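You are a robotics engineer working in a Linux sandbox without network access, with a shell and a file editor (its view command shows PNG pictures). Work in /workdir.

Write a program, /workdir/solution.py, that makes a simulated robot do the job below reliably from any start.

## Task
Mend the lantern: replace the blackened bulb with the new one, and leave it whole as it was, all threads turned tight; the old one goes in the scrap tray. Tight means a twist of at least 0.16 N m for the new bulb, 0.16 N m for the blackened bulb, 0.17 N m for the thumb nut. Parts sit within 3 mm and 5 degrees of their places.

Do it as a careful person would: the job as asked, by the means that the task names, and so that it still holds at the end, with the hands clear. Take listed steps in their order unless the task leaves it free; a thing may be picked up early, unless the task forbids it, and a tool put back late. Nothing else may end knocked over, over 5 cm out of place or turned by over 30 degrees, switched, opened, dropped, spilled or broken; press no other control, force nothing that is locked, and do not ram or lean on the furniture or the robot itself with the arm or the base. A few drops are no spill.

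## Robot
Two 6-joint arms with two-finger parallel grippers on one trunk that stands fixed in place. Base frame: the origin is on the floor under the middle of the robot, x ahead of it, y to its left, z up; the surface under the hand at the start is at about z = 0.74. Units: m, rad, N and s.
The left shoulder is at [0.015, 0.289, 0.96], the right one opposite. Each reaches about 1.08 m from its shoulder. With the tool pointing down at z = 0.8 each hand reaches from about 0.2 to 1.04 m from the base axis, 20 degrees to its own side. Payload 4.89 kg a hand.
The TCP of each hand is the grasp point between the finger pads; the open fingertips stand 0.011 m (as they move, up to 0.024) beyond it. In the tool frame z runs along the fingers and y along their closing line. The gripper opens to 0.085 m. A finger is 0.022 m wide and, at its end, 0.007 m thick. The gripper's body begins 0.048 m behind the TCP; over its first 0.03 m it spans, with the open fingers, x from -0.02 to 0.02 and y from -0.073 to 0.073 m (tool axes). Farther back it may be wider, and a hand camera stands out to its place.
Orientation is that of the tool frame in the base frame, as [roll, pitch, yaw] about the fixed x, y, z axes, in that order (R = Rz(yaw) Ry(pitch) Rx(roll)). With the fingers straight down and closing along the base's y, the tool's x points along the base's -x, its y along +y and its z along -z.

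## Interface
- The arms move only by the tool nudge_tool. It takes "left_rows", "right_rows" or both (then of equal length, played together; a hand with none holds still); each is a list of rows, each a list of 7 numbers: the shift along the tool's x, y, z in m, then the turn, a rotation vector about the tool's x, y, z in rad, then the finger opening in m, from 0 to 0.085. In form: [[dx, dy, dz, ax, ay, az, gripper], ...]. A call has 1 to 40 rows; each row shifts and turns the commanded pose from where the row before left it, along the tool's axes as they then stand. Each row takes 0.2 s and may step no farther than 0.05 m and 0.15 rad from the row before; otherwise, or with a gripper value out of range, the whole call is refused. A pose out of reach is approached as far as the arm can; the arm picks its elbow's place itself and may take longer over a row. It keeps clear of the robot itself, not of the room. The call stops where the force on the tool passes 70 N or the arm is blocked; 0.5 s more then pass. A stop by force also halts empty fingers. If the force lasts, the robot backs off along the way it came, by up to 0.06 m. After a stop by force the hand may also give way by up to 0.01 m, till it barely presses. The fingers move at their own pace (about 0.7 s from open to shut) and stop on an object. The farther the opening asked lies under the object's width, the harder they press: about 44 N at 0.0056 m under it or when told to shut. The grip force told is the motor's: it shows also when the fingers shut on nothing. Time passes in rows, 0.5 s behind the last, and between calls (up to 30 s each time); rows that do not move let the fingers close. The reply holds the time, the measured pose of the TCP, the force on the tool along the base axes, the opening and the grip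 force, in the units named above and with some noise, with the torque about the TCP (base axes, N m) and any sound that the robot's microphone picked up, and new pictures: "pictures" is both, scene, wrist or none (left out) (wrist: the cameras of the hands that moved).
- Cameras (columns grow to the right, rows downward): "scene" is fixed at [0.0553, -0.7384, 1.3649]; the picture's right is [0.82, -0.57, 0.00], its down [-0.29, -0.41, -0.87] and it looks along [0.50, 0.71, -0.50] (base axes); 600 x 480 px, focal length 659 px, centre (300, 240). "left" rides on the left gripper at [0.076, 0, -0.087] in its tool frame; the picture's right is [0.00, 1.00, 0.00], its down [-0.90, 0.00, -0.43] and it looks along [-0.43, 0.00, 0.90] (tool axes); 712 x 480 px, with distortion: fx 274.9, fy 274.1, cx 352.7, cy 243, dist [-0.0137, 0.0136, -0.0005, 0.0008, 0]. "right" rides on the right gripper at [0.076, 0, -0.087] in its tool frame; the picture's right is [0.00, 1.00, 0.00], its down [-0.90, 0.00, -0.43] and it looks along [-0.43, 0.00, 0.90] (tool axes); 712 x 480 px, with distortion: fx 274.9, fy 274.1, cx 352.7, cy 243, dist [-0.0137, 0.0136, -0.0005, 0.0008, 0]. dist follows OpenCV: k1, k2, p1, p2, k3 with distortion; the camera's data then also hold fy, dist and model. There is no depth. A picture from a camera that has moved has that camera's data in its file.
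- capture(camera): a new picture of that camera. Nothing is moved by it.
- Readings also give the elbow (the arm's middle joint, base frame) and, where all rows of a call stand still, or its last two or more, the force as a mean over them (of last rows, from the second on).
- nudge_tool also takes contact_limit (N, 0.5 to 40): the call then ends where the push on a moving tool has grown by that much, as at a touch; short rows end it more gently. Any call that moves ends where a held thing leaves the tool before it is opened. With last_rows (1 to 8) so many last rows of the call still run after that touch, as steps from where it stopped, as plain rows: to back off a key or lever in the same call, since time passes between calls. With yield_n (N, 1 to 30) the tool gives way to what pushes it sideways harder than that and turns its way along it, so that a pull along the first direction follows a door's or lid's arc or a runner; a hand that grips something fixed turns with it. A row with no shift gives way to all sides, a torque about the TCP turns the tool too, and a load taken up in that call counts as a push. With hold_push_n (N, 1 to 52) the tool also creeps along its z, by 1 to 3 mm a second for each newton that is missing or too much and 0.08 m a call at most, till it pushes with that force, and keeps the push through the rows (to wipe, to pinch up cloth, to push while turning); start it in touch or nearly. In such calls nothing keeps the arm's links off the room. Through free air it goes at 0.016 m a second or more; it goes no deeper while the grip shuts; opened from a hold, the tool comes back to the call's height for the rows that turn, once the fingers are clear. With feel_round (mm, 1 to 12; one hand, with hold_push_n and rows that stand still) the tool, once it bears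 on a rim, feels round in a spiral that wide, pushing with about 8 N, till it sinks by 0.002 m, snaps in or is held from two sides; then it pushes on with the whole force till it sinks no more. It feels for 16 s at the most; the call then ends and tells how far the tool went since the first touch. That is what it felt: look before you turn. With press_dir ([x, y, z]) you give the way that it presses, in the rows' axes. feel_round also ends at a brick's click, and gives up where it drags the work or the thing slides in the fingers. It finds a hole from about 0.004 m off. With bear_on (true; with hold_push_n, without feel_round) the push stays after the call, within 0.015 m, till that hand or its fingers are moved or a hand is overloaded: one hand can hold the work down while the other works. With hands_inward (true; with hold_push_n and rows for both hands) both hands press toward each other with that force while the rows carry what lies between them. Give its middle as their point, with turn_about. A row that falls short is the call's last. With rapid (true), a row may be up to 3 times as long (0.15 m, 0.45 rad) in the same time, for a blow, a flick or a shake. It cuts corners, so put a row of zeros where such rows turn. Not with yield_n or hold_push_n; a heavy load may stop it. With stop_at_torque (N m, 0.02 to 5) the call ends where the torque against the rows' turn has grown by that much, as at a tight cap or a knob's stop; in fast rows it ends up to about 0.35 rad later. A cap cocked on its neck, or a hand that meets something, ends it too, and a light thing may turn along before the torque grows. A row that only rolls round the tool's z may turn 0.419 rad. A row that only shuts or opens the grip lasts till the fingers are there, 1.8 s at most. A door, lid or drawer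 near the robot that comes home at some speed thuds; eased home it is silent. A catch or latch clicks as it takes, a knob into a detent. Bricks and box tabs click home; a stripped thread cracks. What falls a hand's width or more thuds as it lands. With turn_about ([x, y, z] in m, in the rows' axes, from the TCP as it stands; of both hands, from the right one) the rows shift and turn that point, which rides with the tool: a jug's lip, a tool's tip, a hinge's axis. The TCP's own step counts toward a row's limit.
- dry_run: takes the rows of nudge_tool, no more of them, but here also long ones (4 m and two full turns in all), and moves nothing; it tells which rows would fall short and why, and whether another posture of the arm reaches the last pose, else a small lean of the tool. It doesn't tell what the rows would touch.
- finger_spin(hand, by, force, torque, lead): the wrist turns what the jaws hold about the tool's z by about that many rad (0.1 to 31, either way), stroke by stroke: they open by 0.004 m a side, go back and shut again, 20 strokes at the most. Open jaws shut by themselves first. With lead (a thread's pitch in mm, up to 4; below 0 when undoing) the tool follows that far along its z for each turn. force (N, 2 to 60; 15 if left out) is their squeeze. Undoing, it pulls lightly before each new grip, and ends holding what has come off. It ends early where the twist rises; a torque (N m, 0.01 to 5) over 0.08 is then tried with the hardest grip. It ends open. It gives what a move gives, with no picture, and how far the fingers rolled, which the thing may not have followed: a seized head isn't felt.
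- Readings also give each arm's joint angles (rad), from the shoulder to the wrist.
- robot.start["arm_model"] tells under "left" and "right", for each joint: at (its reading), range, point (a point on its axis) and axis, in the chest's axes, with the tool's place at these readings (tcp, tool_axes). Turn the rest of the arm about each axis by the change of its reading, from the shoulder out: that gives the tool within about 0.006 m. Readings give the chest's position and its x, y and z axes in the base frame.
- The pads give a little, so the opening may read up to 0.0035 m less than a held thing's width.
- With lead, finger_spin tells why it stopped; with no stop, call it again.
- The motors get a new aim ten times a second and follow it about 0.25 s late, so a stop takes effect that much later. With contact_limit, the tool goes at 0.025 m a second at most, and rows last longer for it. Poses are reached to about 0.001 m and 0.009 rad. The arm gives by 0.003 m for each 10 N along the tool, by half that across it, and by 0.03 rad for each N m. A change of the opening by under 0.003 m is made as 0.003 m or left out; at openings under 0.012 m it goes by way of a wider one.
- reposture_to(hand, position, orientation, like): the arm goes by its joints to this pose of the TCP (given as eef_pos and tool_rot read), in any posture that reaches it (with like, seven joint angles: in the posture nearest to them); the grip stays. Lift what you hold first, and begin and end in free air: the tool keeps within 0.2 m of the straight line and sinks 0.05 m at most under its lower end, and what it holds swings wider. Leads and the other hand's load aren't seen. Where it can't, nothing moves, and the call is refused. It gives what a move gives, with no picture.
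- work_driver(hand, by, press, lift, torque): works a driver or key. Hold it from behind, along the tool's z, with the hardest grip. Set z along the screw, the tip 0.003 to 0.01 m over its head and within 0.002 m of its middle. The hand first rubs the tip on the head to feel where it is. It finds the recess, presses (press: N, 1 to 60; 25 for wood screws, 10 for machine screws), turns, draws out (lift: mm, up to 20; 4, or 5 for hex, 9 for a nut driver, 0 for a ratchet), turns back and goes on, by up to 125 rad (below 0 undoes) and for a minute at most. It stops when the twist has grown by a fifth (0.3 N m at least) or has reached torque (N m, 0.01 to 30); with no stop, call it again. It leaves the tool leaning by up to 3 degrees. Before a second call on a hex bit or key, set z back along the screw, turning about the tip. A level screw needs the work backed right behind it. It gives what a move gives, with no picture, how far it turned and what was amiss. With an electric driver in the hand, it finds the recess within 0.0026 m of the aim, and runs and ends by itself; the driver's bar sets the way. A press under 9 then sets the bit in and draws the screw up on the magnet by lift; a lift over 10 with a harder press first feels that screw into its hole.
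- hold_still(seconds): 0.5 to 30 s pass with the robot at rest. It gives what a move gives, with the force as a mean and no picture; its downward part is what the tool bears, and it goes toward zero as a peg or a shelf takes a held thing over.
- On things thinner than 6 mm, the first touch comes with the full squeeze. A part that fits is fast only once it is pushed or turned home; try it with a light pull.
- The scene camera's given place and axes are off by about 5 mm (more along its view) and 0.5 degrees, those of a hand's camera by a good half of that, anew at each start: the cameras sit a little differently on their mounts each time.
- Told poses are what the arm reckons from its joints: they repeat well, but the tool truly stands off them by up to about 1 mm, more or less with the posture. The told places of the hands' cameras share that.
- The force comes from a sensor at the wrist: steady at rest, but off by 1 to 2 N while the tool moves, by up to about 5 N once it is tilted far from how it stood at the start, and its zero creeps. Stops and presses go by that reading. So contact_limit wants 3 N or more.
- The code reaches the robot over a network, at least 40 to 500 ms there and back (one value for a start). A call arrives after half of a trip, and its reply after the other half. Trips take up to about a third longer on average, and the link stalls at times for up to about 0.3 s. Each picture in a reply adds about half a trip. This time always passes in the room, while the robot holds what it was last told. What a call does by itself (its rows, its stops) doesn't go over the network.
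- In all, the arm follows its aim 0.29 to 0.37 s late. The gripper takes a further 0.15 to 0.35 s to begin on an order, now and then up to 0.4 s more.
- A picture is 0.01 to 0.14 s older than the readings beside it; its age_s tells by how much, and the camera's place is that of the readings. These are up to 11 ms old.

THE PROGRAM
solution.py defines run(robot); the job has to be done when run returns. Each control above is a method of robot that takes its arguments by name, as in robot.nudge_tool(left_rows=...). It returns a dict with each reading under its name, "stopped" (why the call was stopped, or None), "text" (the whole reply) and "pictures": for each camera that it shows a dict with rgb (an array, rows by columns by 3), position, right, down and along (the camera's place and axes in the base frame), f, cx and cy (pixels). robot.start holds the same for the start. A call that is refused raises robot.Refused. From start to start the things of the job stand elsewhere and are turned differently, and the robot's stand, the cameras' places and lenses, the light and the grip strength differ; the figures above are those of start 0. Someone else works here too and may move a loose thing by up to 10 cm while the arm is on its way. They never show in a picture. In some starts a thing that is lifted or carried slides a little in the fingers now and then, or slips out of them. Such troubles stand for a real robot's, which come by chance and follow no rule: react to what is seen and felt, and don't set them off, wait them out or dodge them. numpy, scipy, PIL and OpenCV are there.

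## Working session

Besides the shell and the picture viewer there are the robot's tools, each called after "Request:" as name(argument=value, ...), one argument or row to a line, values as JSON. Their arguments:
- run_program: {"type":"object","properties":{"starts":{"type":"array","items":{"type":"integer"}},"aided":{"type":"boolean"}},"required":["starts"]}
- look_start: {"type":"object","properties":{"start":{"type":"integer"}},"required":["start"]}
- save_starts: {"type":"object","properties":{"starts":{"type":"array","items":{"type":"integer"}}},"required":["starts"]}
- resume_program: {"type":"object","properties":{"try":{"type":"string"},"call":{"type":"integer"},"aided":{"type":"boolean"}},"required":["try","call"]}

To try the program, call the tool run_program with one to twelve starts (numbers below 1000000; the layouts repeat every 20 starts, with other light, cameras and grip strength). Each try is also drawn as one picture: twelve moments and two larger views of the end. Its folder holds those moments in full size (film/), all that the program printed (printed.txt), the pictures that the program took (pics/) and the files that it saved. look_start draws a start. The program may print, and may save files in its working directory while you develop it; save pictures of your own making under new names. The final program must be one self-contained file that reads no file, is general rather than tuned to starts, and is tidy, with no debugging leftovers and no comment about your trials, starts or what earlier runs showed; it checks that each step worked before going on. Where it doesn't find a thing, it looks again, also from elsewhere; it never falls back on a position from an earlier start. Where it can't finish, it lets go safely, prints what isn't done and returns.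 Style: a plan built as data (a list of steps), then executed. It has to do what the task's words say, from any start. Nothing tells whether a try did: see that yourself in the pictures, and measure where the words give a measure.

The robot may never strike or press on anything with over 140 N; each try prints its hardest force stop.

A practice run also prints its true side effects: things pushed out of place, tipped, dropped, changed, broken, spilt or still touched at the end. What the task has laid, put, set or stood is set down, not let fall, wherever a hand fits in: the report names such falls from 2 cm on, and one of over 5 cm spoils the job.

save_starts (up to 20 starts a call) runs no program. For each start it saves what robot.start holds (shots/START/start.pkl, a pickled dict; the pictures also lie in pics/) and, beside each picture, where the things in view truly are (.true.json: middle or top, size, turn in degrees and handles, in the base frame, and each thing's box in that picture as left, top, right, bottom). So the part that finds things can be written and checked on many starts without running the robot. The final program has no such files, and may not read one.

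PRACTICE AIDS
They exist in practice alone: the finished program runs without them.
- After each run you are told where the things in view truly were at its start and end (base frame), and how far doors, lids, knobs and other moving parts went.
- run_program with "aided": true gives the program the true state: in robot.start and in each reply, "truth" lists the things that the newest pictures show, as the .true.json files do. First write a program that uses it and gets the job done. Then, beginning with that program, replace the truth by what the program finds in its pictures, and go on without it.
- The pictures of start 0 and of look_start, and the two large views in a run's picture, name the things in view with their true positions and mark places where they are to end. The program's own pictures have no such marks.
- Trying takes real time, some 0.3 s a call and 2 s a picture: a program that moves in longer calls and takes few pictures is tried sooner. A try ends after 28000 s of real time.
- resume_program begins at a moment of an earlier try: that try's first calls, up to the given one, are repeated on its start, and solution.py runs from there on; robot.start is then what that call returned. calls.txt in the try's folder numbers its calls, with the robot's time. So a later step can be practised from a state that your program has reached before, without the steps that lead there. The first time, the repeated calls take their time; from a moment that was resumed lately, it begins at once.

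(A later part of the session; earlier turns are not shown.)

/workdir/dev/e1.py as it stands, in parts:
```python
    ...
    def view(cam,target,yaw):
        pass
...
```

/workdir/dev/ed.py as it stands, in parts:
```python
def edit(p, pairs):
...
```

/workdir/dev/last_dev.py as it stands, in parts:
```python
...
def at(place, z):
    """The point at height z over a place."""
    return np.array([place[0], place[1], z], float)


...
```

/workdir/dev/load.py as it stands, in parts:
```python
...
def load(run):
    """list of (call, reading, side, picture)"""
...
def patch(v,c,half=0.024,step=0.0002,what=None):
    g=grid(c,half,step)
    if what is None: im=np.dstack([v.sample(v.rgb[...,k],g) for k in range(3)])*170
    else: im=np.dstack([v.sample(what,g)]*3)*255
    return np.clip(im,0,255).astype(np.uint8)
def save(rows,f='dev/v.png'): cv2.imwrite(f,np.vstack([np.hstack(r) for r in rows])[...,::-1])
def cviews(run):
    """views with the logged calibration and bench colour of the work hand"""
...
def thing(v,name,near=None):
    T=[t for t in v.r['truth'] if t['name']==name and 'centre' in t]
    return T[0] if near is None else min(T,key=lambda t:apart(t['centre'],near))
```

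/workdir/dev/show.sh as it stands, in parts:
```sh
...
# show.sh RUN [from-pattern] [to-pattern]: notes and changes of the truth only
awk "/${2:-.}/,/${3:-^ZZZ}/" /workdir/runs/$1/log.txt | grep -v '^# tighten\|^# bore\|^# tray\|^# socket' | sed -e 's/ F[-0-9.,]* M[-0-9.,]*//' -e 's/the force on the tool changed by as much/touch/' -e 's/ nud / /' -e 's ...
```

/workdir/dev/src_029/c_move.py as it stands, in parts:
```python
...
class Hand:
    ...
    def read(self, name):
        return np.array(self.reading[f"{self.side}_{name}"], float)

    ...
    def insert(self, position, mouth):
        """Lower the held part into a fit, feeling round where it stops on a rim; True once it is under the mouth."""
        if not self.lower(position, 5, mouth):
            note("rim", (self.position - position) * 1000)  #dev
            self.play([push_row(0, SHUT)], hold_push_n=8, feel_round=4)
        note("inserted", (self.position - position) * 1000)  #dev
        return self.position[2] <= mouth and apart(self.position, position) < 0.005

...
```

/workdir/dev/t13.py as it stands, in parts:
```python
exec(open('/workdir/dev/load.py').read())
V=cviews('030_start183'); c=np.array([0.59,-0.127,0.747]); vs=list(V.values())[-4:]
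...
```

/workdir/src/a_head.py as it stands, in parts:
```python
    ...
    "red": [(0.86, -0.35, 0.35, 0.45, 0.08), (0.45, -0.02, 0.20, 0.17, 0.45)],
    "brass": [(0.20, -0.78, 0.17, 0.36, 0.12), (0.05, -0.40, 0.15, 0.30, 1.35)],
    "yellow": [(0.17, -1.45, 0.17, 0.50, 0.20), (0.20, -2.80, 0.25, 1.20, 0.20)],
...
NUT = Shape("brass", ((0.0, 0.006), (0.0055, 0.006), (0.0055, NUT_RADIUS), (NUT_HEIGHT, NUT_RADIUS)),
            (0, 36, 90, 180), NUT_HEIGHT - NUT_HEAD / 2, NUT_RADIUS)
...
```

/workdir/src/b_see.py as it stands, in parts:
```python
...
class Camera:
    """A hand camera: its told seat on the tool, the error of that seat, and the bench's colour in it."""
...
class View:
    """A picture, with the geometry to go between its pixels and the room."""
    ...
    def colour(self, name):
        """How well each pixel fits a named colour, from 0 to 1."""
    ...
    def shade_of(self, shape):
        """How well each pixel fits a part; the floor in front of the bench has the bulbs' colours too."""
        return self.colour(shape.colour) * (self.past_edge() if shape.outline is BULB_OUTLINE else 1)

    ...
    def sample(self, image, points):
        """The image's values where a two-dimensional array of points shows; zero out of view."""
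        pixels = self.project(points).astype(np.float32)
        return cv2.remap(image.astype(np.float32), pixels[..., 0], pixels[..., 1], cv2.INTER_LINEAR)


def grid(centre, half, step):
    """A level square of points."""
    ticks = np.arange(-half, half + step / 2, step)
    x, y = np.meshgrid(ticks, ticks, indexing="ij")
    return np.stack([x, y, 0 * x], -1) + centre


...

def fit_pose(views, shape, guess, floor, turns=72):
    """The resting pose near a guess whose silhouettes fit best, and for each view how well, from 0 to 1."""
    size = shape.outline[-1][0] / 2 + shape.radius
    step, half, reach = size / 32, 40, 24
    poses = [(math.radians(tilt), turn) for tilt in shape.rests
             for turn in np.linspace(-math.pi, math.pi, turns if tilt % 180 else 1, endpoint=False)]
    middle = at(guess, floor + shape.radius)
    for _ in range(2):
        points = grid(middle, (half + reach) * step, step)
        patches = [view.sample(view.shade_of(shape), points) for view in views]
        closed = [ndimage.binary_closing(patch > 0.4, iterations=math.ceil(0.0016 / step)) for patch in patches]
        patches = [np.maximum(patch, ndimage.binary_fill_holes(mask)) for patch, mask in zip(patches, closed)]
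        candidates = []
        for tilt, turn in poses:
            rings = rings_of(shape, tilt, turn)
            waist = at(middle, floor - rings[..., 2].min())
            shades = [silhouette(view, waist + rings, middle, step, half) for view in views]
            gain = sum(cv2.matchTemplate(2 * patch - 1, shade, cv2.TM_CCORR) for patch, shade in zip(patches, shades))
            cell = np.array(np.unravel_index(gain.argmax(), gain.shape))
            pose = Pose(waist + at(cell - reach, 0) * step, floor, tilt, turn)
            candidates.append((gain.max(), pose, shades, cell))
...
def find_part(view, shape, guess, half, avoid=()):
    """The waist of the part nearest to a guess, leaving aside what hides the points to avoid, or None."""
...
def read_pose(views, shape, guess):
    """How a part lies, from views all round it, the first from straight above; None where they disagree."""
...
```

```bash
cd /workdir; cat dev/load.py dev/rec.py; ls runs/031_start215
```

```text
import sys,pickle,time,glob,json,re
from PIL import Image
exec(''.join(open(f).read() for f in sorted(glob.glob('/workdir/src/[a-z]_*.py'))))
note=lambda *a:None
np.set_printoptions(precision=2,suppress=True,linewidth=200)
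def load(run):
    """list of (call, reading, side, picture)"""
    S=pickle.load(open(f'/workdir/runs/{run}/log.pkl','rb'))
    files=[f for f in sorted(glob.glob(f'/workdir/runs/{run}/pics/*.png'),key=lambda f:int(re.findall(r'/(\d+)_\w+\.png',f)[0])) if 'scene' not in f and '/000_' not in f]
    out=[]
    for (n,r,pics),f in zip(S,files):
        side,p=list(pics.items())[0]
        p=dict(p,rgb=np.array(Image.open(f).convert('RGB')),file=f); out.append((n,r,side,p))
    return out
def hand_of(r,side):
    h=Hand.__new__(Hand); h.side=side; h.reading=r; return h
def true(r,n): return [np.array(t['centre']) for t in r['truth'] if t['name']==n and 'centre' in t]
def views(run,error=None):
    D=load(run); cams={}; out={}
    for n,r,side,p in D:
        h=hand_of(r,side)
        if side not in cams: cams[side]=Camera(p,h.position,h.axes)
        v=View(p,cams[side],h.position,h.axes); v.r=r; v.hand=h; out[n]=v
    return out
def recal(V,n=9):
    """repeat the calibration offline"""
    vs=list(V.values()); cam=vs[1].camera
    L=true(vs[1].r,'caged glass')[0]*[1,1,0]
    pts={0:L+[0,.062,NUT_TOP],1:L+[0,-.062,NUT_TOP],'k':L+[0,0,KNOB_TOP]}; S=[]; miss=[]
    for i,(v,names) in enumerate(zip(vs[1:n],((0,1,'k'),(0,1),(0,1,'k'),(0,),(0,),(0,1,'k'),(1,),(1,)))):
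        for nm in names:
            q=(find_knob if nm=='k' else find_nut)(v,pts[nm])
            if q is None: miss.append((i,nm))
            else: S.append((v,nm,v.project(q)))
    pts,e=calibrate(cam,S,pts); return L,pts,e,miss,S
def patch(v,c,half=0.024,step=0.0002,what=None):
    g=grid(c,half,step)
    if what is None: im=np.dstack([v.sample(v.rgb[...,k],g) for k in range(3)])*170
    else: im=np.dstack([v.sample(what,g)]*3)*255
    return np.clip(im,0,255).astype(np.uint8)
def save(rows,f='dev/v.png'): cv2.imwrite(f,np.vstack([np.hstack(r) for r in rows])[...,::-1])
def cviews(run):
    """views with the logged calibration and bench colour of the work hand"""
    V=views(run); t=open(f'/workdir/runs/{run}/log.txt').read()
    e=np.array(re.findall(r'calibrated.*\[([^\]]*)\]\n',t)[0].split(),float)
    n0=int([l for l in t[t.find('# STEP measure') if 'STEP measure' in t else 0:].split('\n') if l and l[0]!='#'][0].split()[0])
    cam=list(V.values())[-1].camera; cam.error=e
    first=[v for n,v in V.items() if v.camera is cam and n>=n0][0]; cam.bench_colour=bench_colour(first.picture['rgb'])
    for v in V.values():
        if v.camera is cam: v.rgb=(v.picture['rgb']/cam.bench_colour).astype(np.float32); v._shades={}
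    return V
def thing(v,name,near=None):
    T=[t for t in v.r['truth'] if t['name']==name and 'centre' in t]
    return T[0] if near is None else min(T,key=lambda t:apart(t['centre'],near))

import pickle as _pickle, traceback as _tb
_LOG = open('log.txt', 'w'); _SHOTS = []; _N = [0]
np.set_printoptions(precision=4, suppress=True, linewidth=250)
def note(*a):
    print('#', *[round(x, 4) if isinstance(x, float) else x for x in a], file=_LOG, flush=True)
_SHORT = {'caged glass': 'C', 'new bulb': 'N', 'blackened bulb': 'O', 'thumb nut': 'n', 'scrap tray': 'T', 'bulb holder': 'H'}
class _Rec:
    def __init__(s, robot):
        s._r = robot; s.start = robot.start; s.Refused = robot.Refused; s._last = {}; s._side = 'left'; s._o = None
    def __getattr__(s, name):
        f = getattr(s._r, name)
        def call(**k):
            r = f(**k)
            if name in ('dry_run', 'capture'):
                _N[0] += 1; return r
            _N[0] += 1
            s._side = side = 'left' if 'left_rows' in k else 'right' if 'right_rows' in k else s._side
            t = []; seen = {}
            for x in r.get('truth') or []:
                if x['name'] in _SHORT and 'centre' in x:
                    key = _SHORT[x['name']]; v = (*[round(c * 1000) for c in x['centre']], round(x['yaw']), x['tilt'])
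                    seen.setdefault(key, set()).add(v)
                    if v not in s._last.get(key, ()): t.append(key + str(v).replace(' ', ''))
            s._last.update(seen)
            if (r.get(side + '_grasp_force') or 0) > 15 and r.get('truth'):
                P = np.array(r[side + '_eef_pos']); A = Rotation.from_euler('xyz', r[side + '_tool_rot']).as_matrix()
                near = [(apart(x['centre'], P), x) for x in r['truth'] if x['name'] in _SHORT and 'centre' in x and _SHORT[x['name']] in 'CNOn' and abs(P[2] - x['centre'][2] - {'C': .067, 'n': .02}.get(_SHORT[x['name']], .022)) < .03]
                if near and min(n[0] for n in near) < 0.02:
                    x = min(near, key=lambda n: n[0])[1]; o = (np.array(x['centre']) - P) @ A * 1000
                    if s._o is not None and s._o[0] == x['name'] and (np.linalg.norm(o - s._o[1]) > 2.6 or abs(x['tilt'] - s._o[2]) > 3):
                        t.append('SLIP%s->%s,tilt%s->%s' % (s._o[1].round(1), o.round(1), s._o[2], x['tilt'])); s._o = None
                    if s._o is None or s._o[0] != x['name']: s._o = (x['name'], o, x['tilt'])
            elif (r.get(side + '_grasp_force') or 0) <= 15: s._o = None
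            opt = ' '.join(f'{a[:7]}={b}' for a, b in k.items() if not a.endswith('_rows') and a != 'pictures')
            snd = [l for l in r['text'].split('\n') if 'sound' in l or 'heard' in l]
            g = lambda n: r.get(side + '_' + n)
            p = g('eef_pos') or [0, 0, 0]
            j = lambda v: ','.join(str(x) for x in v or [])
            print(_N[0], f"t{r['time']:.0f}", name[:3], opt, j([round(x * 1000, 1) for x in p]), 'y%.2f' % wrap((g('tool_rot') or [0, 0, 0])[2] - math.pi), 'F' + j(g('force')), 'M' + j(g('moment')), 'w%s' % g('grip_width'), 'g%s' % g('grasp_force'),
                  ('STOP ' + r['stopped'].split('hand): ')[-1][:40]) if r.get('stopped') else '', *snd, *t, file=_LOG, flush=True)
            if r.get('pictures'):
                _SHOTS.append((_N[0], {a: b for a, b in r.items() if a != 'pictures'}, {c: {a: b for a, b in v.items() if a != 'rgb'} for c, v in r['pictures'].items()}))
            return r
        return call
_run = run
def run(robot):
    try: _run(_Rec(robot))
    except Exception:
        print(_tb.format_exc()[-200:]); note(_tb.format_exc())
    _pickle.dump(_SHOTS, open('log.pkl', 'wb'))
calls.txt
film
film.png
log.pkl
log.txt
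pics
printed.txt
solution.py
```

```bash
cd /workdir; n=$(grep -n "# rake" runs/031_start202/log.txt | head -1 | cut -d: -f1); sed -n "$((n-4)),$((n+26))p" runs/031_start202/log.txt | grep '^#\|n(\|STOP\|hold' | cut -c1-200; echo; echo 215; n=$(grep -n "# DROP" runs/031_start215/log.txt | tail -1 | cut -d: -f1); sed -n "$n,\$p" runs/031_start215/log.txt | grep '^#\|[nT](\|STOP\|hold\|g[1-9][0-9]' | sed -e 's/ F[-0-9.,]* M[-0-9.,]*//' -e 's/the force on the tool changed by as much/touch/' | cut -c1-170 | head -90
```

```text
613 t1187 nud contact=4 601.9,152.7,784.2 y-0.53 F0.2,-0.8,-0.4 M0.06,0.01,0.0 w0.0123 g0.2 STOP the force on the tool changed by as much n(602,150,752,166,90)
614 t1188 nud contact=4 601.8,152.6,784.0 y-0.53 F0.7,-0.7,-0.7 M0.02,0.08,0.01 w0.0121 g0.9 STOP the force on the tool changed by as much n(602,150,752,165,90)
# rake [601.5125 152.3813 752.    ] [28.2843 28.2843  0.    ] -0.5236 [0.2875 0.2187 8.2592]
615 t1190 nud hold_pu=4 629.5,180.6,781.4 y-0.53 F-1.9,-2.0,5.0 M-0.11,0.05,0.0 w0.0123 g1.7  N(577,179,781,-95,0) n(628,177,752,150,90) H(575,149,750,-95,0)
# pose [628.4813 179.2188 752.    ] 0.74 90 55 [0.8699 0.8347 0.8591]
# free 0.8532
# grip (np.float64(0.027), Grip(position=array([0.6285, 0.1792, 0.7708]), yaw=np.float64(0.0), pitch=-0.0, turn=0.0, opening=0.041999999999999996))
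632 t1222 nud  628.8,179.2,770.9 y-0.00 F0.3,0.2,-0.3 M-0.08,0.04,0.01 w0.0141 g37.3  n(625,179,752,-180,90)
633 t1224 nud contact=12 628.7,179.2,800.6 y-0.00 F0.3,0.2,-1.7 M-0.05,0.04,-0.01 w0.0141 g36.6  n(625,179,782,-180,90)
# open spot [0.6428 0.26   0.74  ] -1.5708 -0.0233
634 t1225 nud  628.2,179.5,859.8 y-0.00 F0.3,0.2,-1.6 M-0.05,0.05,0.0 w0.0141 g36.2  n(624,179,842,-180,90)
635 t1228 nud  642.9,260.2,859.9 y-1.56 F0.6,-0.4,-1.1 M0.05,0.11,0.01 w0.0141 g37.3  n(643,264,842,91,90)
636 t1230 nud  642.6,259.3,801.4 y-1.58 F0.7,0.7,-1.0 M-0.12,0.11,0.0 w0.0141 g36.7  n(643,263,783,90,90)

215
# DROP at [ 612. -129.  854.] [-1.6599 -7.0727  0.    ]
# STEP recover
# pose [ 591.775  -180.4375  751.4146] 0.74 36 -80 [0.6493 0.5385 0.6431]
# TROUBLE recover : the thumb nut is nowhere to be seen
# STEP recover
# pose [ 593.5635 -182.2126  744.25  ] 0.74 180 -180 [0.5759 0.5868 0.622 ]
# free 0.6002
# grip (np.float64(0.03084061213114693), Grip(position=array([ 0.5871, -0.1822,  0.7665]), yaw=np.float64(0.0), pitch=-0.3490658503988659, turn=1.3962634015954636, openin
266 t558 nud  588.5,-182.5,770.2 y0.01 w0.0168 g36.8  n(592,-181,752,179,90) T(582,-238,757,-89,0)
267 t560 nud contact=12 587.9,-183.0,796.2 y0.00 w0.0168 g37.0  n(591,-182,778,179,90) T(582,-239,783,-90,0)
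# open spot [0.485  0.0882 0.74  ] 1.5708 0.0321
268 t562 nud  587.9,-183.1,859.7 y0.00 w0.0168 g37.1  n(591,-182,842,179,90) T(581,-239,847,-90,0)
269 t564 nud  588.2,-182.7,860.5 y0.00 w0.0168 g36.7  n(585,-181,842,3,90) T(578,-238,851,-90,20)
270 t566 nud  529.4,-70.1,859.1 y0.66 w0.0048 g34.1 STOP the force on the tool passed its limit a C(617,-58,827,-90,4) N(468,-117,781,-104,0) n(490,-168,752,-115,90) T(54
# TROUBLE recover : stopped in row 10 (right hand): the force on the tool passed its limit at 76 N (the readings are from after the stop); the commanded pose is now the m
271 t567 nud  529.6,-70.9,858.5 y0.67 w0.0048 g34.1  n(490,-167,752,-115,90) T(543,-121,852,-57,16)
272 t569 nud contact=12 534.6,-69.4,887.3 y0.68 w0.0032 g31.9  C(617,-57,827,-90,5) T(552,-119,879,-52,16)
# spot thumb nut [0.557  0.0642] 0.0
273 t571 nud  557.4,66.6,863.3 y0.01 w0.0027 g32.0  C(615,-62,825,-90,2) T(540,18,852,-90,13)
274 t573 nud  556.5,69.0,807.8 y0.01 w0.0048 g33.8  C(614,-61,824,-90,0) T(540,20,801,-89,13)
275 t574 nud contact=4 556.5,70.2,804.0 y0.01 w0.0044 g33.0 STOP touch T(539,21,797,-89,10)
276 t576 nud contact=4 557.0,70.8,804.2 y0.01 w0.0032 g32.8 STOP touch T(540,22,796,-90,8)
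# TROUBLE set aside what is held : something is in the way of the thumb nut
277 t577 nud  557.3,70.7,804.2 y0.01 w0.0032 g32.2 
278 t579 nud  557.0,70.7,805.1 y0.01 w0.0121 g0.0  T(537,22,775,-91,14)
# STEP recover
# pose [ 487.5173 -165.1932  752.    ] 0.74 90 155 [0.8254 0.8547 0.8063]
# free 0.5227
# grip (np.float64(0.05957509331725881), Grip(position=array([ 0.4875, -0.1652,  0.7708]), yaw=np.float64(-1.0471975511965976), pitch=-0.0, turn=0.0, opening=0.0419999999
298 t619 nud contact=6 488.1,-164.8,782.0 y-1.05 w0.0417 g0.0 STOP touch
299 t620 nud contact=6 488.2,-164.7,782.0 y-1.05 w0.0417 g0.1 STOP touch
# TROUBLE recover : the hand met something at the thumb nut
# STEP recover
# pose [ 487.2735 -165.3057  752.    ] 0.74 90 155 [0.8246 0.8375 0.8115]
# free 0.5227
# grip (np.float64(0.08451972358138125), Grip(position=array([ 0.4873, -0.1653,  0.7708]), yaw=np.float64(1.5707963267948966), pitch=-0.0, turn=0.0, opening=0.04199999999
317 t657 nud contact=6 488.1,-164.6,782.0 y1.57 w0.042 g0.1 STOP touch H(461,-146,750,-104,0)
318 t658 nud contact=6 488.1,-164.7,782.0 y1.57 w0.042 g0.0 STOP touch
# TROUBLE recover : the hand met something at the thumb nut
# STEP recover
# pose [ 487.6235 -164.9557  752.    ] 0.74 90 155 [0.8523 0.8354 0.795 ]
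# free 0.5222
337 t697 nud contact=4 487.8,-165.5,786.1 y-1.31 w0.0124 g0.8 STOP touch
338 t698 nud contact=4 487.9,-165.5,786.0 y-1.31 w0.0128 g0.7 STOP touch n(490,-167,752,-114,90)
# rake [ 487.6235 -164.9557  752.    ] [ 10.3528 -38.637    0.    ] -1.309 [ 0.2765 -0.5443 10.2592]
339 t701 nud hold_pu=4 497.7,-203.9,780.8 y-1.31 w0.0121 g0.0  N(467,-117,781,-104,0) n(492,-180,749,133,37) H(460,-146,750,-104,0)
# pose [ 489.6235 -178.8619  751.4146] 0.74 36 160 [0.8752 0.8978 0.8371 0.8535]
# bore off [-2.8  0.8  0. ]
# free 0.6174
# grip (np.float64(0.05658461517459917), Grip(position=array([ 0.4904, -0.1797,  0.7685]), yaw=np.float64(-0.7853981633974483), pitch=-0.0, turn=0.0, opening=0.0419999999
353 t733 nud contact=6 490.5,-178.3,781.9 y-0.78 w0.0423 g0.2 STOP touch
354 t734 nud contact=6 490.2,-178.5,781.9 y-0.78 w0.0423 g0.5 STOP touch
# TROUBLE recover : the hand met something at the thumb nut
# STEP recover
# pose [ 489.6971 -178.8047  751.4146] 0.74 36 170 [0.9008 0.9183 0.8327 0.8177]
# bore off [-2.8  0.8  0. ]
# free 0.6212
# grip (np.float64(0.079310103633646), Grip(position=array([ 0.4904, -0.1793,  0.7685]), yaw=np.float64(-1.5707963267948966), pitch=-0.0, turn=0.0, opening=0.041999999999
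372 t772 nud contact=6 491.8,-178.3,782.0 y-1.57 w0.0423 g0.0 STOP touch
373 t773 nud contact=6 491.4,-178.4,782.0 y-1.57 w0.0428 g0.4 STOP touch
# TROUBLE recover : the hand met something at the thumb nut
# STEP recover
# pose [ 489.7178 -178.9676  749.75  ] 0.74 0 -180 [0.8109 0.918  0.7926 0.7042]
# bore off [-2.4  1.2  0. ]
# free 0.6222
392 t811 nud contact=4 489.9,-179.1,785.6 y-1.05 w0.0124 g0.1 STOP touch
393 t812 nud contact=4 490.6,-179.1,785.3 y-1.05 w0.0124 g0.0 STOP touch n(492,-180,749,134,34)
# rake [ 490.1097 -179.5363  749.75  ] [  0. -40.   0.] -1.0472 [ 0.4903  0.4363 11.8092]
394 t815 nud hold_pu=4 489.7,-219.4,784.0 y-1.05 w0.0121 g0.2  N(468,-147,781,-104,0) n(495,-186,747,143,0) H(460,-176,750,-104,0)
# pose [ 494.3535 -185.7863  751.4146] 0.74 36 -20 [0.8555 0.8036 0.8266]
# bore off [0. 0. 0.]
# free 0.5959
# grip (np.float64(0.03488015745527581), Grip(position=array([ 0.4952, -0.1856,  0.7685]), yaw=np.float64(-0.5235987755982988), pitch=-0.0, turn=0.0, opening=0.0419999999
408 t846 nud contact=6 496.3,-185.4,782.0 y-0.52 w0.0423 g0.1 STOP touch n(495,-186,747,144,0)
409 t847 nud contact=6 496.0,-185.7,782.0 y-0.52 w0.0423 g0.2 STOP touch
# TROUBLE recover : the hand met something at the thumb nut
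# STEP recover
# pose [ 494.5016 -185.8117  751.4146] 0.74 36 -20 [0.8942 0.7098 0.7945 0.8481]
# bore off [-0.4  0.   0. ]
# free 0.6155
# grip (np.float64(0.06934645248431841), Grip(position=array([ 0.4948, -0.1859,  0.7685]), yaw=np.float64(-1.3089969389957472), pitch=-0.0, turn=0.0, opening=0.0419999999
427 t884 nud contact=6 494.8,-186.4,781.9 y-1.31 w0.0423 g0.1 STOP touch
428 t885 nud contact=6 494.7,-186.4,782.0 y-1.31 w0.0423 g0.2 STOP touch
# TROUBLE recover : the hand met something at the thumb nut
```

```bash
cd /workdir; n=$(grep -n "# DROP" runs/031_start218/log.txt | tail -1 | cut -d: -f1); sed -n "$n,\$p" runs/031_start218/log.txt | grep '^#\|[nT](\|STOP\|hold\|g[1-9][0-9]' | sed -e 's/ F[-0-9.,]* M[-0-9.,]*//' -e 's/the force on the tool changed by as much/touch/' | cut -c1-150 | head -24; grep -o 'T([^)]*)' runs/031_start218/log.txt | tail -2; grep -o 'n([^)]*)' runs/031_start218/log.txt | tail -3;  grep -o 'C([^)]*)' runs/031_start218/log.txt | tail -1; sed -n "$n,$((n+24))p" runs/031_start218/log.txt | grep -v '^#' | cut -c1-50; echo; echo 207; n=$(grep -n "# DROP" runs/031_start207/log.txt | tail -1 | cut -d: -f1); sed -n "$n,\$p" runs/031_start207/log.txt | grep '^#\|[nT](\|STOP\|hold\|g[1-9][0-9]' | sed -e 's/ F[-0-9.,]* M[-0-9.,]*//' -e 's/the force on the tool changed by as much/touch/' | cut -c1-150 | head -50; grep -o 'T([^)]*)' runs/031_start207/log.txt | head -1;  grep -o 'C([^)]*)' runs/031_start207/log.txt | head -1
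```

```text
# DROP at [557. -79. 853.] [-6.4439 -7.1436  0.    ]
# STEP recover
# pose [ 529.6188 -142.3875  751.4146] 0.74 36 5 [0.7104 0.6961 0.4605]
# TROUBLE recover : the thumb nut is nowhere to be seen
# STEP recover
# TROUBLE recover : the thumb nut is nowhere to be seen
# STEP recover
# pose [ 529.6188 -142.3875  751.4146] 0.74 36 10 [0.7201 0.6308 0.4932]
# TROUBLE recover : the thumb nut is nowhere to be seen
# STEP recover
# pose [ 529.4875 -142.3875  751.4146] 0.74 36 5 [0.7198 0.6756 0.486 ]
# TROUBLE recover : the thumb nut is nowhere to be seen
# STEP recover
# TROUBLE recover : the thumb nut is nowhere to be seen
# STEP recover
# pose [ 529.6188 -142.3875  751.4146] 0.74 36 5 [0.7063 0.6958 0.511 ]
# TROUBLE recover : the thumb nut is nowhere to be seen
# STEP recover
# pose [ 529.6188 -142.3875  751.4146] 0.74 36 10 [0.7233 0.6758 0.4949]
# TROUBLE recover : the thumb nut is nowhere to be seen
# STEP recover
# pose [ 529.6188 -142.3875  751.4146] 0.74 36 5 [0.7108 0.6486 0.463 ]
# TROUBLE recover : the thumb nut is nowhere to be seen
T(531,-203,757,-94,0)
T(531,-204,757,-94,0)
n(557,-78,840,-127,1)
n(557,-79,834,-127,0)
n(528,-141,749,-79,37)
C(563,-10,824,-90,0)
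559 t1272 nud  557.2,-79.4,851.5 y1.57 F-1.1,-0.5,
560 t1274 nud contact=15 556.6,-79.3,881.7 y1.57 F
561 t1276 nud  556.5,-79.4,928.4 y1.57 F-0.8,-0.2,
562 t1279 nud  639.5,-72.1,960.0 y-0.01 F-0.8,-0.5
563 t1281 nud  639.5,-71.9,960.0 y-0.00 F-0.9,-0.1
564 t1282 nud  597.7,-78.9,979.4 y-0.00 F-0.4,-0.4
565 t1283 nud  597.6,-78.9,979.7 y-0.00 F-1.0,-0.1
566 t1285 nud  571.4,-140.8,980.0 y0.01 F-1.6,-0.5
567 t1286 nud  571.5,-140.6,980.2 y0.01 F-1.2,-0.4
568 t1288 nud  606.2,-142.5,960.1 y-0.00 F-0.9,-0.
569 t1289 nud  606.0,-142.6,960.1 y-0.00 F-0.9,-0.
570 t1291 nud  604.9,7.2,960.5 y-0.00 F-0.7,-0.7,-
571 t1292 nud  605.0,7.0,960.1 y-0.00 F-0.9,-1.0,-
572 t1295 nud  456.4,-143.8,959.9 y0.01 F-0.6,-0.3
573 t1296 nud  456.5,-143.7,959.8 y0.01 F-0.9,-0.2
574 t1298 nud  605.1,-293.7,959.7 y-0.00 F-1.1,-0.
575 t1300 nud  605.2,-293.6,959.5 y-0.00 F-1.4,-0.
576 t1306 nud  483.7,-9.3,979.4 y-0.00 F-0.8,-0.6,
577 t1307 nud  484.0,-9.9,980.2 y-0.00 F-0.6,-0.7,
578 t1310 nud  553.3,150.1,979.7 y-0.00 F-1.5,-1.0
579 t1311 nud  553.3,150.0,979.3 y-0.00 F-1.3,-0.9
580 t1315 nud  555.9,-169.2,981.2 y-0.00 F-1.1,-0.

207
# DROP at [561.  17. 849.] [ -1.2645 -10.5825   0.    ]
# STEP recover
# pose [558.8449 -18.8692 751.4146] 0.74 36 5 [0.6029 0.6762 0.5698]
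# bore off [ 2.4 -0.4  0. ]
# free 0.6251
# grip (np.float64(0.0629274915488717), Grip(position=array([ 0.5586, -0.0176,  0.7685]), yaw=np.float64(0.7853981633974483), pitch=-0.0, turn=0.0, op
231 t510 nud contact=6 559.1,-17.5,797.1 y0.78 w0.0424 g0.0 STOP touch n(553,-17,747,-80,0)
232 t511 nud contact=6 558.9,-17.3,797.0 y0.78 w0.0424 g0.1 STOP touch
# TROUBLE recover : the hand met something at the thumb nut
# STEP recover
# pose [552.3021 -17.8565 751.4146] 0.74 36 160 [0.724  0.7387 0.6532 0.63  ]
# bore off [0. 0. 0.]
# free 0.6456
# grip (np.float64(0.06350211837143303), Grip(position=array([ 0.5524, -0.0174,  0.7685]), yaw=np.float64(1.5707963267948966), pitch=-0.0, turn=0.0, o
250 t548 nud contact=6 552.9,-17.5,797.1 y1.57 w0.0424 g0.6 STOP touch
251 t549 nud contact=6 553.1,-17.6,797.1 y1.57 w0.0424 g0.1 STOP touch T(603,-72,757,105,0)
# TROUBLE recover : the hand met something at the thumb nut
252 t550 nud  551.8,-17.5,797.1 y1.57 w0.0424 g0.2  T(602,-72,757,105,0)
# STEP recover
# pose [552.7222 -17.4753 749.75  ] 0.74 0 -180 [0.7065 0.7836 0.7109 0.6458]
# bore off [0. 0. 0.]
# free 0.6538
269 t587 nud contact=6 552.7,-16.9,797.5 y0.78 w0.012 g0.1 STOP touch T(603,-73,757,105,0)
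270 t588 nud contact=6 552.4,-17.6,793.3 y0.78 w0.012 g0.1 STOP touch
271 t590 nud contact=4 552.4,-17.6,793.2 y0.78 w0.012 g0.4 STOP touch
272 t591 nud contact=4 552.3,-17.5,793.2 y0.78 w0.012 g0.2 STOP touch
# rake [552.6645 -17.1642 749.75  ] [-40.   0.   0.] 0.7854 [-0.3645 -0.3358 19.7092]
273 t594 nud hold_pu=4 512.9,-17.1,793.1 y0.78 w0.012 g0.3  n(549,-12,747,-93,0) T(564,-72,757,106,0)
# pose [548.0645 -12.4579 751.4146] 0.74 36 155 [0.6455 0.5562 0.615  0.5219]
# TROUBLE recover : the thumb nut is nowhere to be seen
# STEP recover
# pose [549.1207 -13.0517 749.75  ] 0.74 0 -180 [0.5678 0.6098 0.7204]
# bore off [0.  0.4 0. ]
# free 0.5328
# grip (np.float64(0.04459959449019235), Grip(position=array([ 0.549 , -0.0123,  0.7685]), yaw=np.float64(0.7853981633974483), pitch=-0.0, turn=0.0, o
321 t688 nud contact=6 550.0,-12.2,796.9 y0.79 w0.0424 g0.0 STOP touch T(565,-72,757,106,0)
322 t689 nud contact=6 550.1,-12.1,796.6 y0.79 w0.0424 g0.0 STOP touch T(564,-72,757,105,0)
# TROUBLE recover : the hand met something at the thumb nut
323 t690 nud  550.1,-12.1,796.8 y0.79 w0.0424 g0.0  T(565,-72,757,105,0)
324 t691 nud  550.0,-12.0,796.4 y0.79 w0.0511 g0.0  T(565,-73,757,105,0)
# STEP recover
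# pose [548.1799 -12.5029 749.75  ] 0.74 0 -180 [0.5675 0.605  0.6679 0.5335]
# TROUBLE recover : the thumb nut is nowhere to be seen
# STEP recover
# pose [548.4268 -12.637  751.4146] 0.74 36 160 [0.6601 0.571  0.6289 0.5208]
# TROUBLE recover : the thumb nut is nowhere to be seen
# STEP recover
# pose [548.9791 -12.5419 749.75  ] 0.74 0 -180 [0.6058 0.6512 0.7163]
# bore off [0. 0. 0.]
# free 0.5528
T(600,-62,757,100,0)
C(563,90,824,-90,0)
```

```bash
cd /workdir; cat > dev/t21.py <<'EOF'
exec(open('/workdir/dev/load.py').read())
rows=[]
for run,ns,c in (('031_start218',(569,571,573,575),(0.528,-0.141,0.75)),('031_start207',None,(0.549,-0.012,0.75)),('031_start215',None,(0.592,-0.181,0.75))):
    V=cviews(run); c=np.array(c)
    if ns is None:
        t=open(f'runs/{run}/log.txt').read().split('\n')
        key={'031_start207':'# pose [549.1207','031_start215':'# pose [ 593.5635'}[run]
        i=[k for k,l in enumerate(t) if l.startswith(key)][0]
        last=int([l for l in t[:i] if l[0]!='#'][-1].split()[0])
        ns=[n for n in V if n<=last][-4:]
    print(run,ns)
    rows.append([patch(V[n],c,0.04,0.0004) for n in ns]+[patch(V[n],c,0.04,0.0004,V[n].colour('brass')) for n in ns])
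    v=V[ns[0]]
    g=grid(c,0.009,0.003); px=np.dstack([v.sample(v.rgb[...,k],g) for k in range(3)]).reshape(-1,3)+0.01
    print(np.round(np.percentile(np.c_[np.log(px[:,0]/px[:,1]),np.log(px[:,2]/px[:,1]),px[:,1]],[10,50,90],axis=0),2))
    del V
save(rows)
EOF
python dev/t21.py
```

```text
031_start218 (569, 571, 573, 575)
[[ 0.18 -1.54  0.43]
 [ 0.26 -0.93  0.52]
 [ 0.37 -0.55  0.62]]
031_start207 [313, 315, 317, 319]
[[ 0.18 -0.95  0.24]
 [ 0.21 -0.86  0.46]
 [ 0.24 -0.65  0.48]]
031_start215 [257, 259, 261, 263]
[[ 0.09 -1.79  0.17]
 [ 0.19 -0.72  0.66]
 [ 0.39 -0.31  0.96]]
```

View /workdir/dev/v.png

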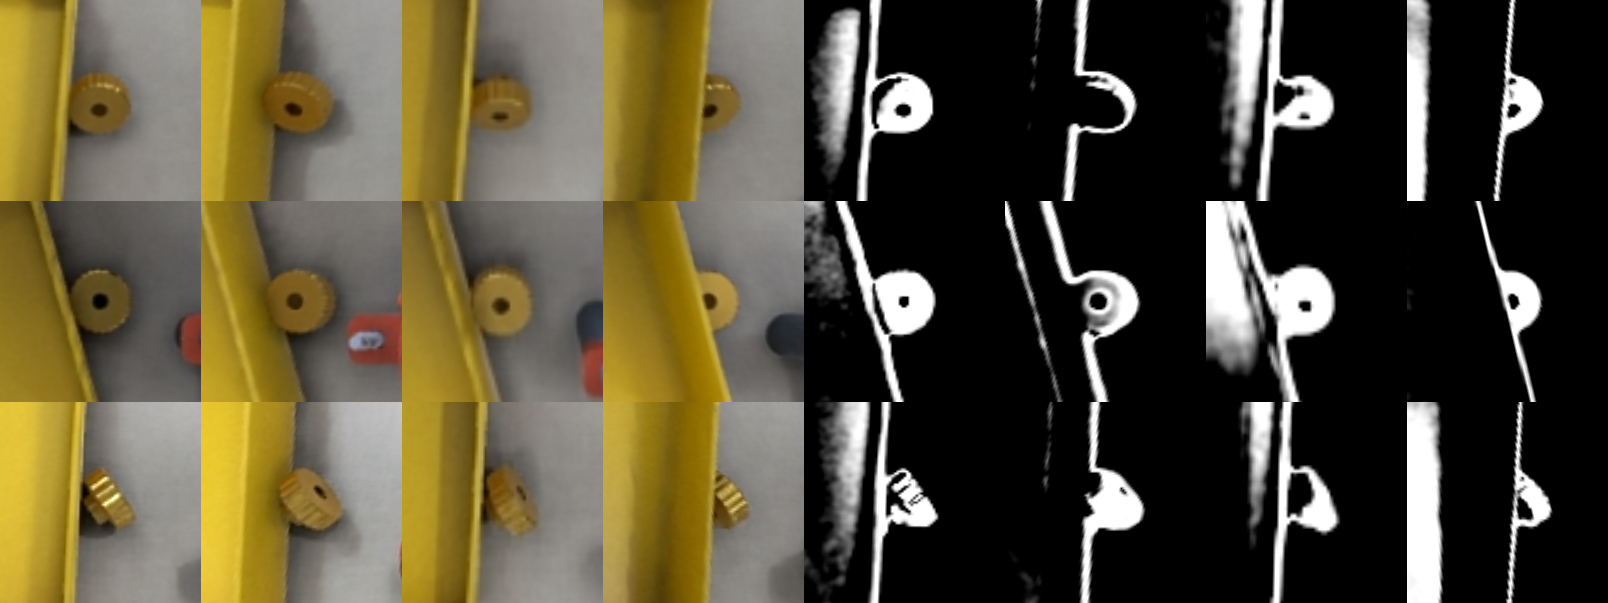

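```bash
cd /workdir; cat dev/t16.py dev/t16c.py; cat > dev/t22.py <<'EOF'
exec(open('/workdir/dev/load.py').read())
import pickle
out={}
for run,key,c in (('031_start218','# pose [ 529.6188',(0.528,-0.141,0.75)),('031_start207','# pose [549.1207',(0.549,-0.012,0.75)),('031_start207','# pose [558.8449',(0.559,-0.018,0.75)),('031_start207','# pose [552.3021',(0.553,-0.017,0.75)),('031_start215','# pose [ 593.5635',(0.592,-0.181,0.75))):
    V=cviews(run); c=np.array(c)
    t=open(f'runs/{run}/log.txt').read().split('\n')
    i=[k for k,l in enumerate(t) if l.startswith(key)][0]
    last=int([l for l in t[:i] if l[0]!='#'][-1].split()[0])
    ns=[n for n in V if n<=last][-5:]
    out[run+key[8:14]]=(c,[dict(picture=V[n].picture,cam=vars(V[n].camera),p=V[n].tool_position,a=V[n].tool_axes,truth=V[n].r['truth']) for n in ns])
    del V
pickle.dump(out,open('dev/t22.pkl','wb'))
EOF
python dev/t22.py
cat > dev/t23.py <<'EOF'
exec(open('/workdir/dev/load.py').read())
def mk(d):
    cam=Camera.__new__(Camera); cam.__dict__.update(d['cam']); v=View(d['picture'],cam,d['p'],d['a']); v.r={'truth':d['truth']}; return v
D=pickle.load(open('dev/t22.pkl','rb'))
rows=[]
for k,(c,ds) in D.items():
    vs=[mk(d) for d in ds][1:]
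    def hue(v,i,lo,hi):
        b=cv2.GaussianBlur(v.rgb,(0,0),0.9)+0.01
        im=np.clip((v.sample(np.log(b[...,i]/b[...,1]),grid(c,0.04,0.0004))-lo)/(hi-lo),0,1)
        return cv2.applyColorMap((im*255).astype(np.uint8),cv2.COLORMAP_TURBO)[...,::-1]
    rows.append([hue(v,0,0,0.6) for v in vs]+[hue(v,2,-3,0) for v in vs])
save([rows[0],rows[1],rows[4]])
EOF
python dev/t23.py
```

```text
import sys
src=open('/workdir/dev/load.py').read()
if sys.argv[1]=='old': src=src.replace('/workdir/src/','/workdir/dev/src_029/')
exec(src)
import os
R={}
for run in sorted(glob.glob('runs/029_*'))+sorted(glob.glob('runs/026_*'))+sorted(glob.glob('runs/015_*'))+sorted(glob.glob('runs/027_*')):
    run=os.path.basename(run); V=cviews(run); cam=list(V.values())[-1].camera; seen={}
    for n,v in V.items():
        if v.camera is not cam or v.tool_position[2]>1.0: continue
        for t in v.r['truth']:
            if t['name']!='thumb nut' or 'centre' not in t: continue
            c=np.array(t['centre'])
            if apart(c,v.eye)>0.16 or c[2]>0.79 or apart(c,v.tool_position)<0.004 and v.hand.width<0.03: continue
            key=tuple(t['centre']); seen[key]=seen.get(key,0)+1
            if seen[key]>8: continue
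            if t['tilt']<3:
                q=find_nut(v,c+0.007*UP); R[run,n,key,'nut']=None if q is None else apart(q,c)
            if c[2]<0.775:
                q=find_part(v,NUT,c,0.03); R[run,n,key,'part',t['tilt']>3]=None if q is None else apart(q,c)
        v._shades={}
    del V; import gc; gc.collect()
pickle.dump(R,open(f'/tmp/r_{sys.argv[1]}.pkl','wb'))
import pickle,numpy as np
a,b=(pickle.load(open(f'/tmp/r_{k}.pkl','rb')) for k in('old','new'))
for kind in (('nut',),('part',False),('part',True)):
    K=[k for k in a if k[3:]==kind]
    for n,R in (('old',a),('new',b)):
        e=np.array([R[k] for k in K if R[k] is not None])*1000; print(kind,n,len(K),len(e),np.percentile(e,[50,95,100]).round(2))
    print('lost',[(k[0][-3:],k[1]) for k in K if a[k] is not None and b[k] is None][:25]); print('won',[(k[0][-3:],k[1]) for k in K if b[k] is not None and a[k] is None][:25])
```

View /workdir/dev/v.png

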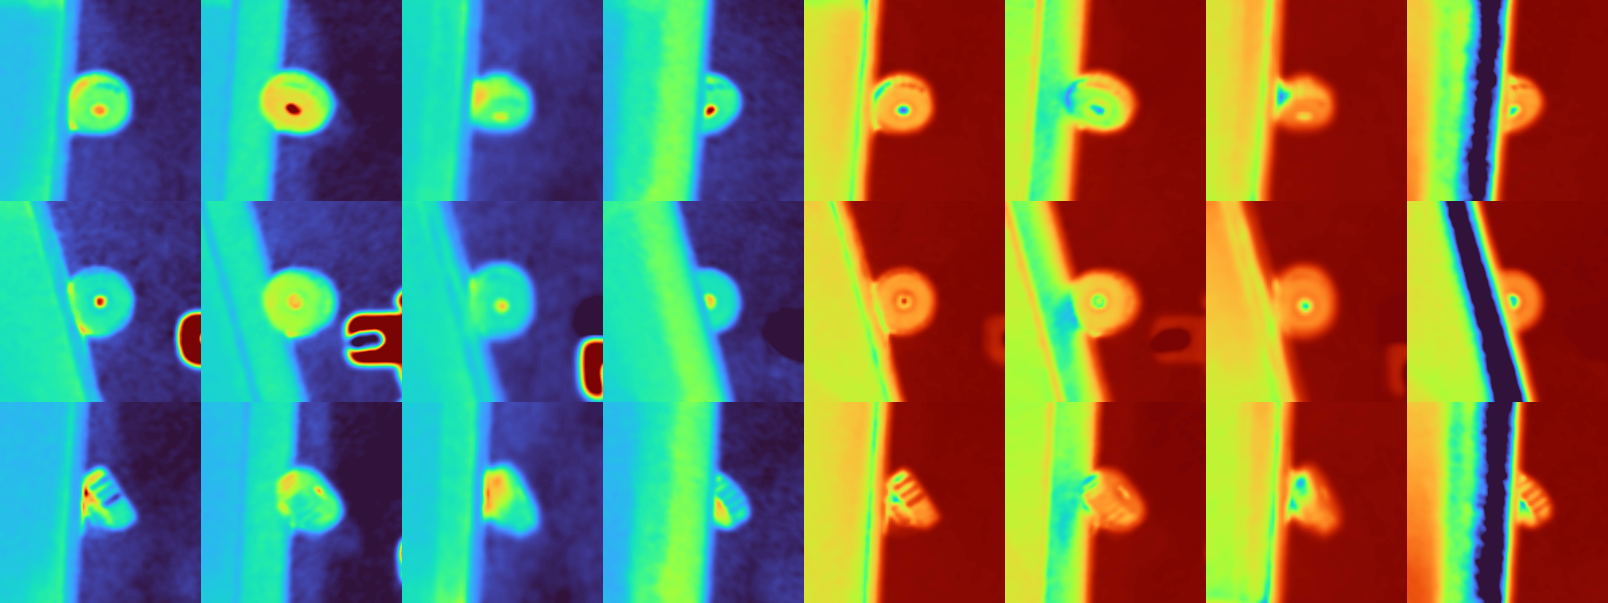

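```bash
cd /workdir; rm -rf dev/src_029; cp -r src dev/src_029
cat > /tmp/e.py <<'EOF'
import sys; sys.path.insert(0,'dev')
from ed import edit
edit('src/a_head.py',[('''(0.05, -0.40, 0.15, 0.30, 1.35)],''','''(0.05, -0.40, 0.15, 0.30, 1.35), (0.37, -1.25, 0.10, 0.60, 0.12)],''')])
edit('src/b_see.py',[
('''        closed = [ndimage.binary_closing(patch > 0.4, iterations=math.ceil(0.0016 / step)) for patch in patches]
        patches = [np.maximum(patch, ndimage.binary_fill_holes(mask)) for patch, mask in zip(patches, closed)]
''',''),
('''        patches = [view.sample(view.shade_of(shape), points) for view in views]
''','''        patches = [solid(view.sample(view.shade_of(shape), points), math.ceil(0.0016 / step)) for view in views]
'''),
('''def fit_pose(''','''def solid(patch, size):
    """A colour's patch with its gaps filled and its thin lines, such as the tray's edge, left out."""
    filled = ndimage.binary_fill_holes(ndimage.binary_closing(patch > 0.4, iterations=size))
    return ndimage.grey_opening(np.maximum(patch, filled), 2 * size + 1)


def fit_pose('''),
])
EOF
python /tmp/e.py
cat > dev/t24.py <<'EOF'
import sys
src=open('/workdir/dev/load.py').read()
if sys.argv[1]=='old': src=src.replace('/workdir/src/','/workdir/dev/src_029/')
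exec(src)
note=lambda *a: print('   ',*a) if a[0]=='pose' else None
def mk(d):
    cam=Camera.__new__(Camera); cam.__dict__.update(d['cam']); v=View(d['picture'],cam,d['p'],d['a']); v.r={'truth':d['truth']}; return v
D=pickle.load(open('dev/t22.pkl','rb'))
rows=[]
for k,(c,ds) in D.items():
    vs=[mk(d) for d in ds]
    t=thing(vs[1],'thumb nut',c); print(k,np.array(t['centre'])*1000,t['tilt'],t['yaw'])
    w=find_part(vs[0],NUT,c,0.13); print('  find',None if w is None else w*1000)
    p=read_pose(vs[1:],NUT,c if w is None else w); print('  ',p and (p.waist*1000,round(math.degrees(p.tilt)),round(math.degrees(p.heading))))
EOF
python dev/t24.py old; echo; python dev/t24.py new
```

```text
031_start218 529.6 [ 528. -141.  749.] 37 -79.0
  find [ 529.41 -142.89  751.41]
   None
031_start207549.12 [549. -12. 747.] 0 -93.0
  find [549.35 -14.02 751.41]
    pose [548.76 -12.84 749.75] 0.74 0 -180 [0.57 0.63 0.73]
   (array([548.93, -12.25, 749.75]), 0, 90)
031_start207558.84 [558. -18. 749.] 33 -84.0
  find None
    pose [559.   -18.59 751.41] 0.74 36 5 [0.63 0.67 0.56]
   (array([558.47, -17.56, 749.75]), 36, -9)
031_start207552.30 [553. -17. 747.] 0 -80.0
  find [552.76 -17.71 751.41]
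    pose [552.16 -17.71 751.41] 0.74 36 155 [0.72 0.76 0.67 0.63]
   (array([552.29, -17.31, 749.75]), 0, 90)
031_start215 593.5 [ 592. -179.  752.] 90 -145.0
  find [ 585.95 -178.45  782.  ]
    pose [ 593.08 -182.01  744.25] 0.74 180 -180 [0.59 0.6  0.63]
   (array([ 593.08, -182.01,  744.25]), 180, -180)

031_start218 529.6 [ 528. -141.  749.] 37 -79.0
  find [ 529.54 -143.36  751.41]
    pose [ 528.94 -142.76  751.41] 0.74 36 5 [0.69 0.79 0.7 ]
   (array([ 529.2 , -141.31,  749.75]), 36, 0)
031_start207549.12 [549. -12. 747.] 0 -93.0
  find [549.35 -14.02 751.41]
    pose [548.76 -13.43 749.75] 0.74 0 -180 [0.55 0.77 0.73]
   (array([548.91, -12.26, 749.75]), 0, 90)
031_start207558.84 [558. -18. 749.] 33 -84.0
  find [558.76 -19.3  751.41]
    pose [558.76 -18.71 751.41] 0.74 36 5 [0.61 0.68 0.62]
   (array([558.47, -17.56, 749.75]), 36, -9)
031_start207552.30 [553. -17. 747.] 0 -80.0
  find [552.76 -17.71 751.41]
    pose [552.16 -17.71 751.41] 0.74 36 160 [0.73 0.81 0.67 0.69]
   (array([552.29, -17.31, 749.75]), 0, 90)
031_start215 593.5 [ 592. -179.  752.] 90 -145.0
  find [ 591.76 -182.3   751.41]
    pose [ 590.57 -177.55  752.  ] 0.74 90 125 [0.61 0.77 0.58 0.54]
   None
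```

```bash
cd /workdir; cat > dev/t25.py <<'EOF'
exec(open('/workdir/dev/load.py').read())
def mk(d):
    cam=Camera.__new__(Camera); cam.__dict__.update(d['cam']); v=View(d['picture'],cam,d['p'],d['a']); v.r={'truth':d['truth']}; return v
D=pickle.load(open('dev/t22.pkl','rb'))
rows=[]
for k,(c,ds) in D.items():
    vs=[mk(d) for d in ds][1:]
    step=0.019/32; g=grid(at(c,0.752),64*step,step)
    f=lambda a:cv2.resize(np.dstack([(np.clip(a,0,1)*255).astype(np.uint8)]*3),(190,190))
    P=[v.sample(v.shade_of(NUT),g) for v in vs]
    rows.append([f(p) for p in P]+[f(solid(p,3)) for p in P])
save([rows[0],rows[1],rows[2],rows[4]])
EOF
python dev/t25.py
```

```text
(no output)
```

View /workdir/dev/v.png

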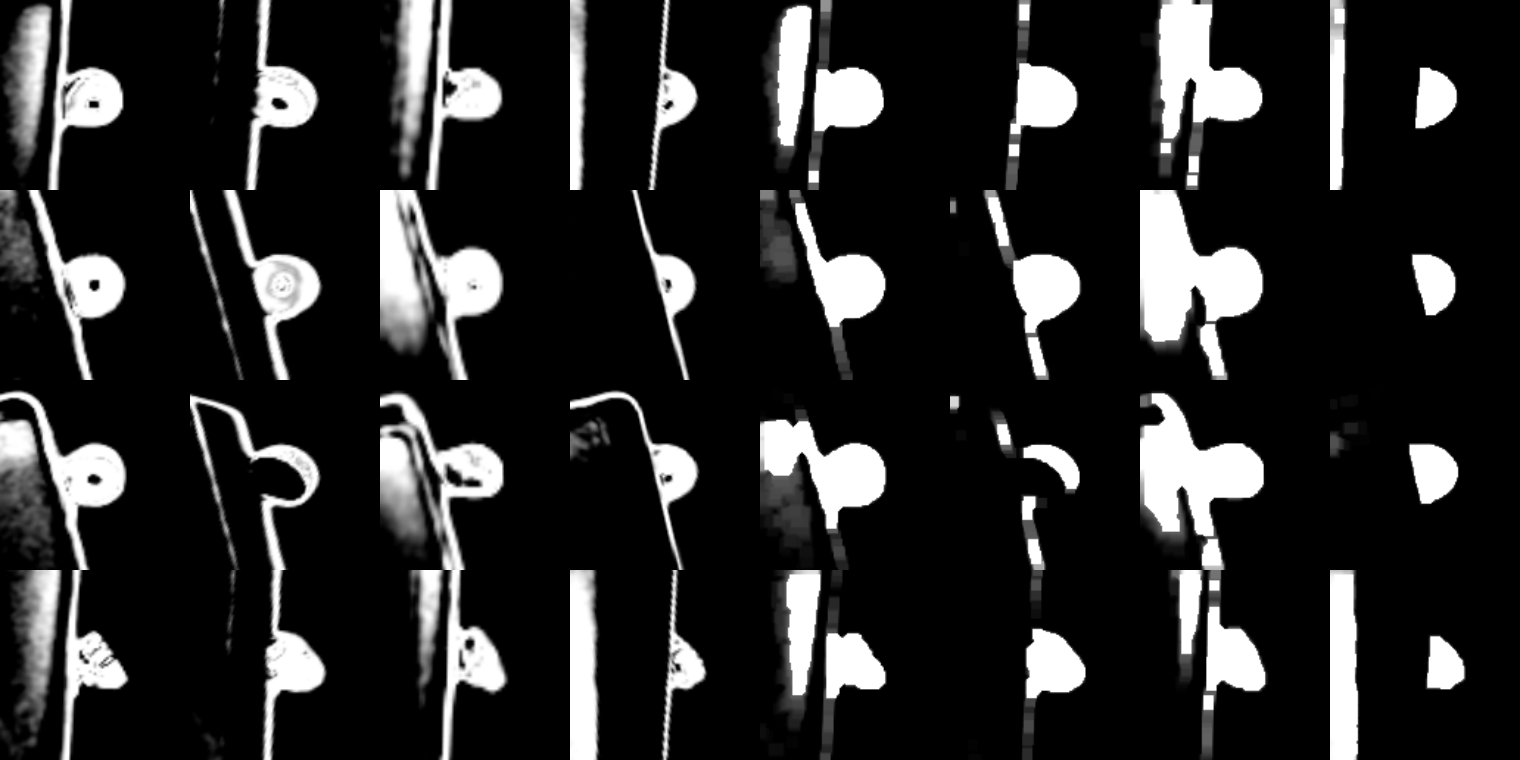

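```bash
cd /workdir; python - <<'EOF'
import glob,re,numpy as np
seen=set()
for f in sorted(glob.glob('runs/0[12][0-9]_*/log.txt')+glob.glob('runs/03*/log.txt')):
    last={}
    for l in open(f):
        for k,v in re.findall(r'([nCNO])\(([^)]*)\)',l):
            v=np.array(v.split(','),float); last.setdefault(k,[]).append(v)
        m=re.match(r'# pose \[([^\]]*)\] (\S+) (\S+) (\S+) \[([^\]]*)\]',l)
        if m:
            fits=np.array(m[5].split(),float); p=np.array(m[1].split(),float)
            if fits.min()<0.6:
                d=min((np.hypot(*(v[:2]-p[:2])),k) for k in last for v in last[k][-4:])
                key=(f,round(p[0]/5),round(p[1]/5))
                if key not in seen: print(f[5:-8],p.round(),m[3],fits.round(2),round(d[0]),d[1])
                seen.add(key)
EOF
```

```text
Traceback (most recent call last):
  File "<stdin>", line 7, in <module>
ValueError: could not convert string to float: '_Rec(robot'
```

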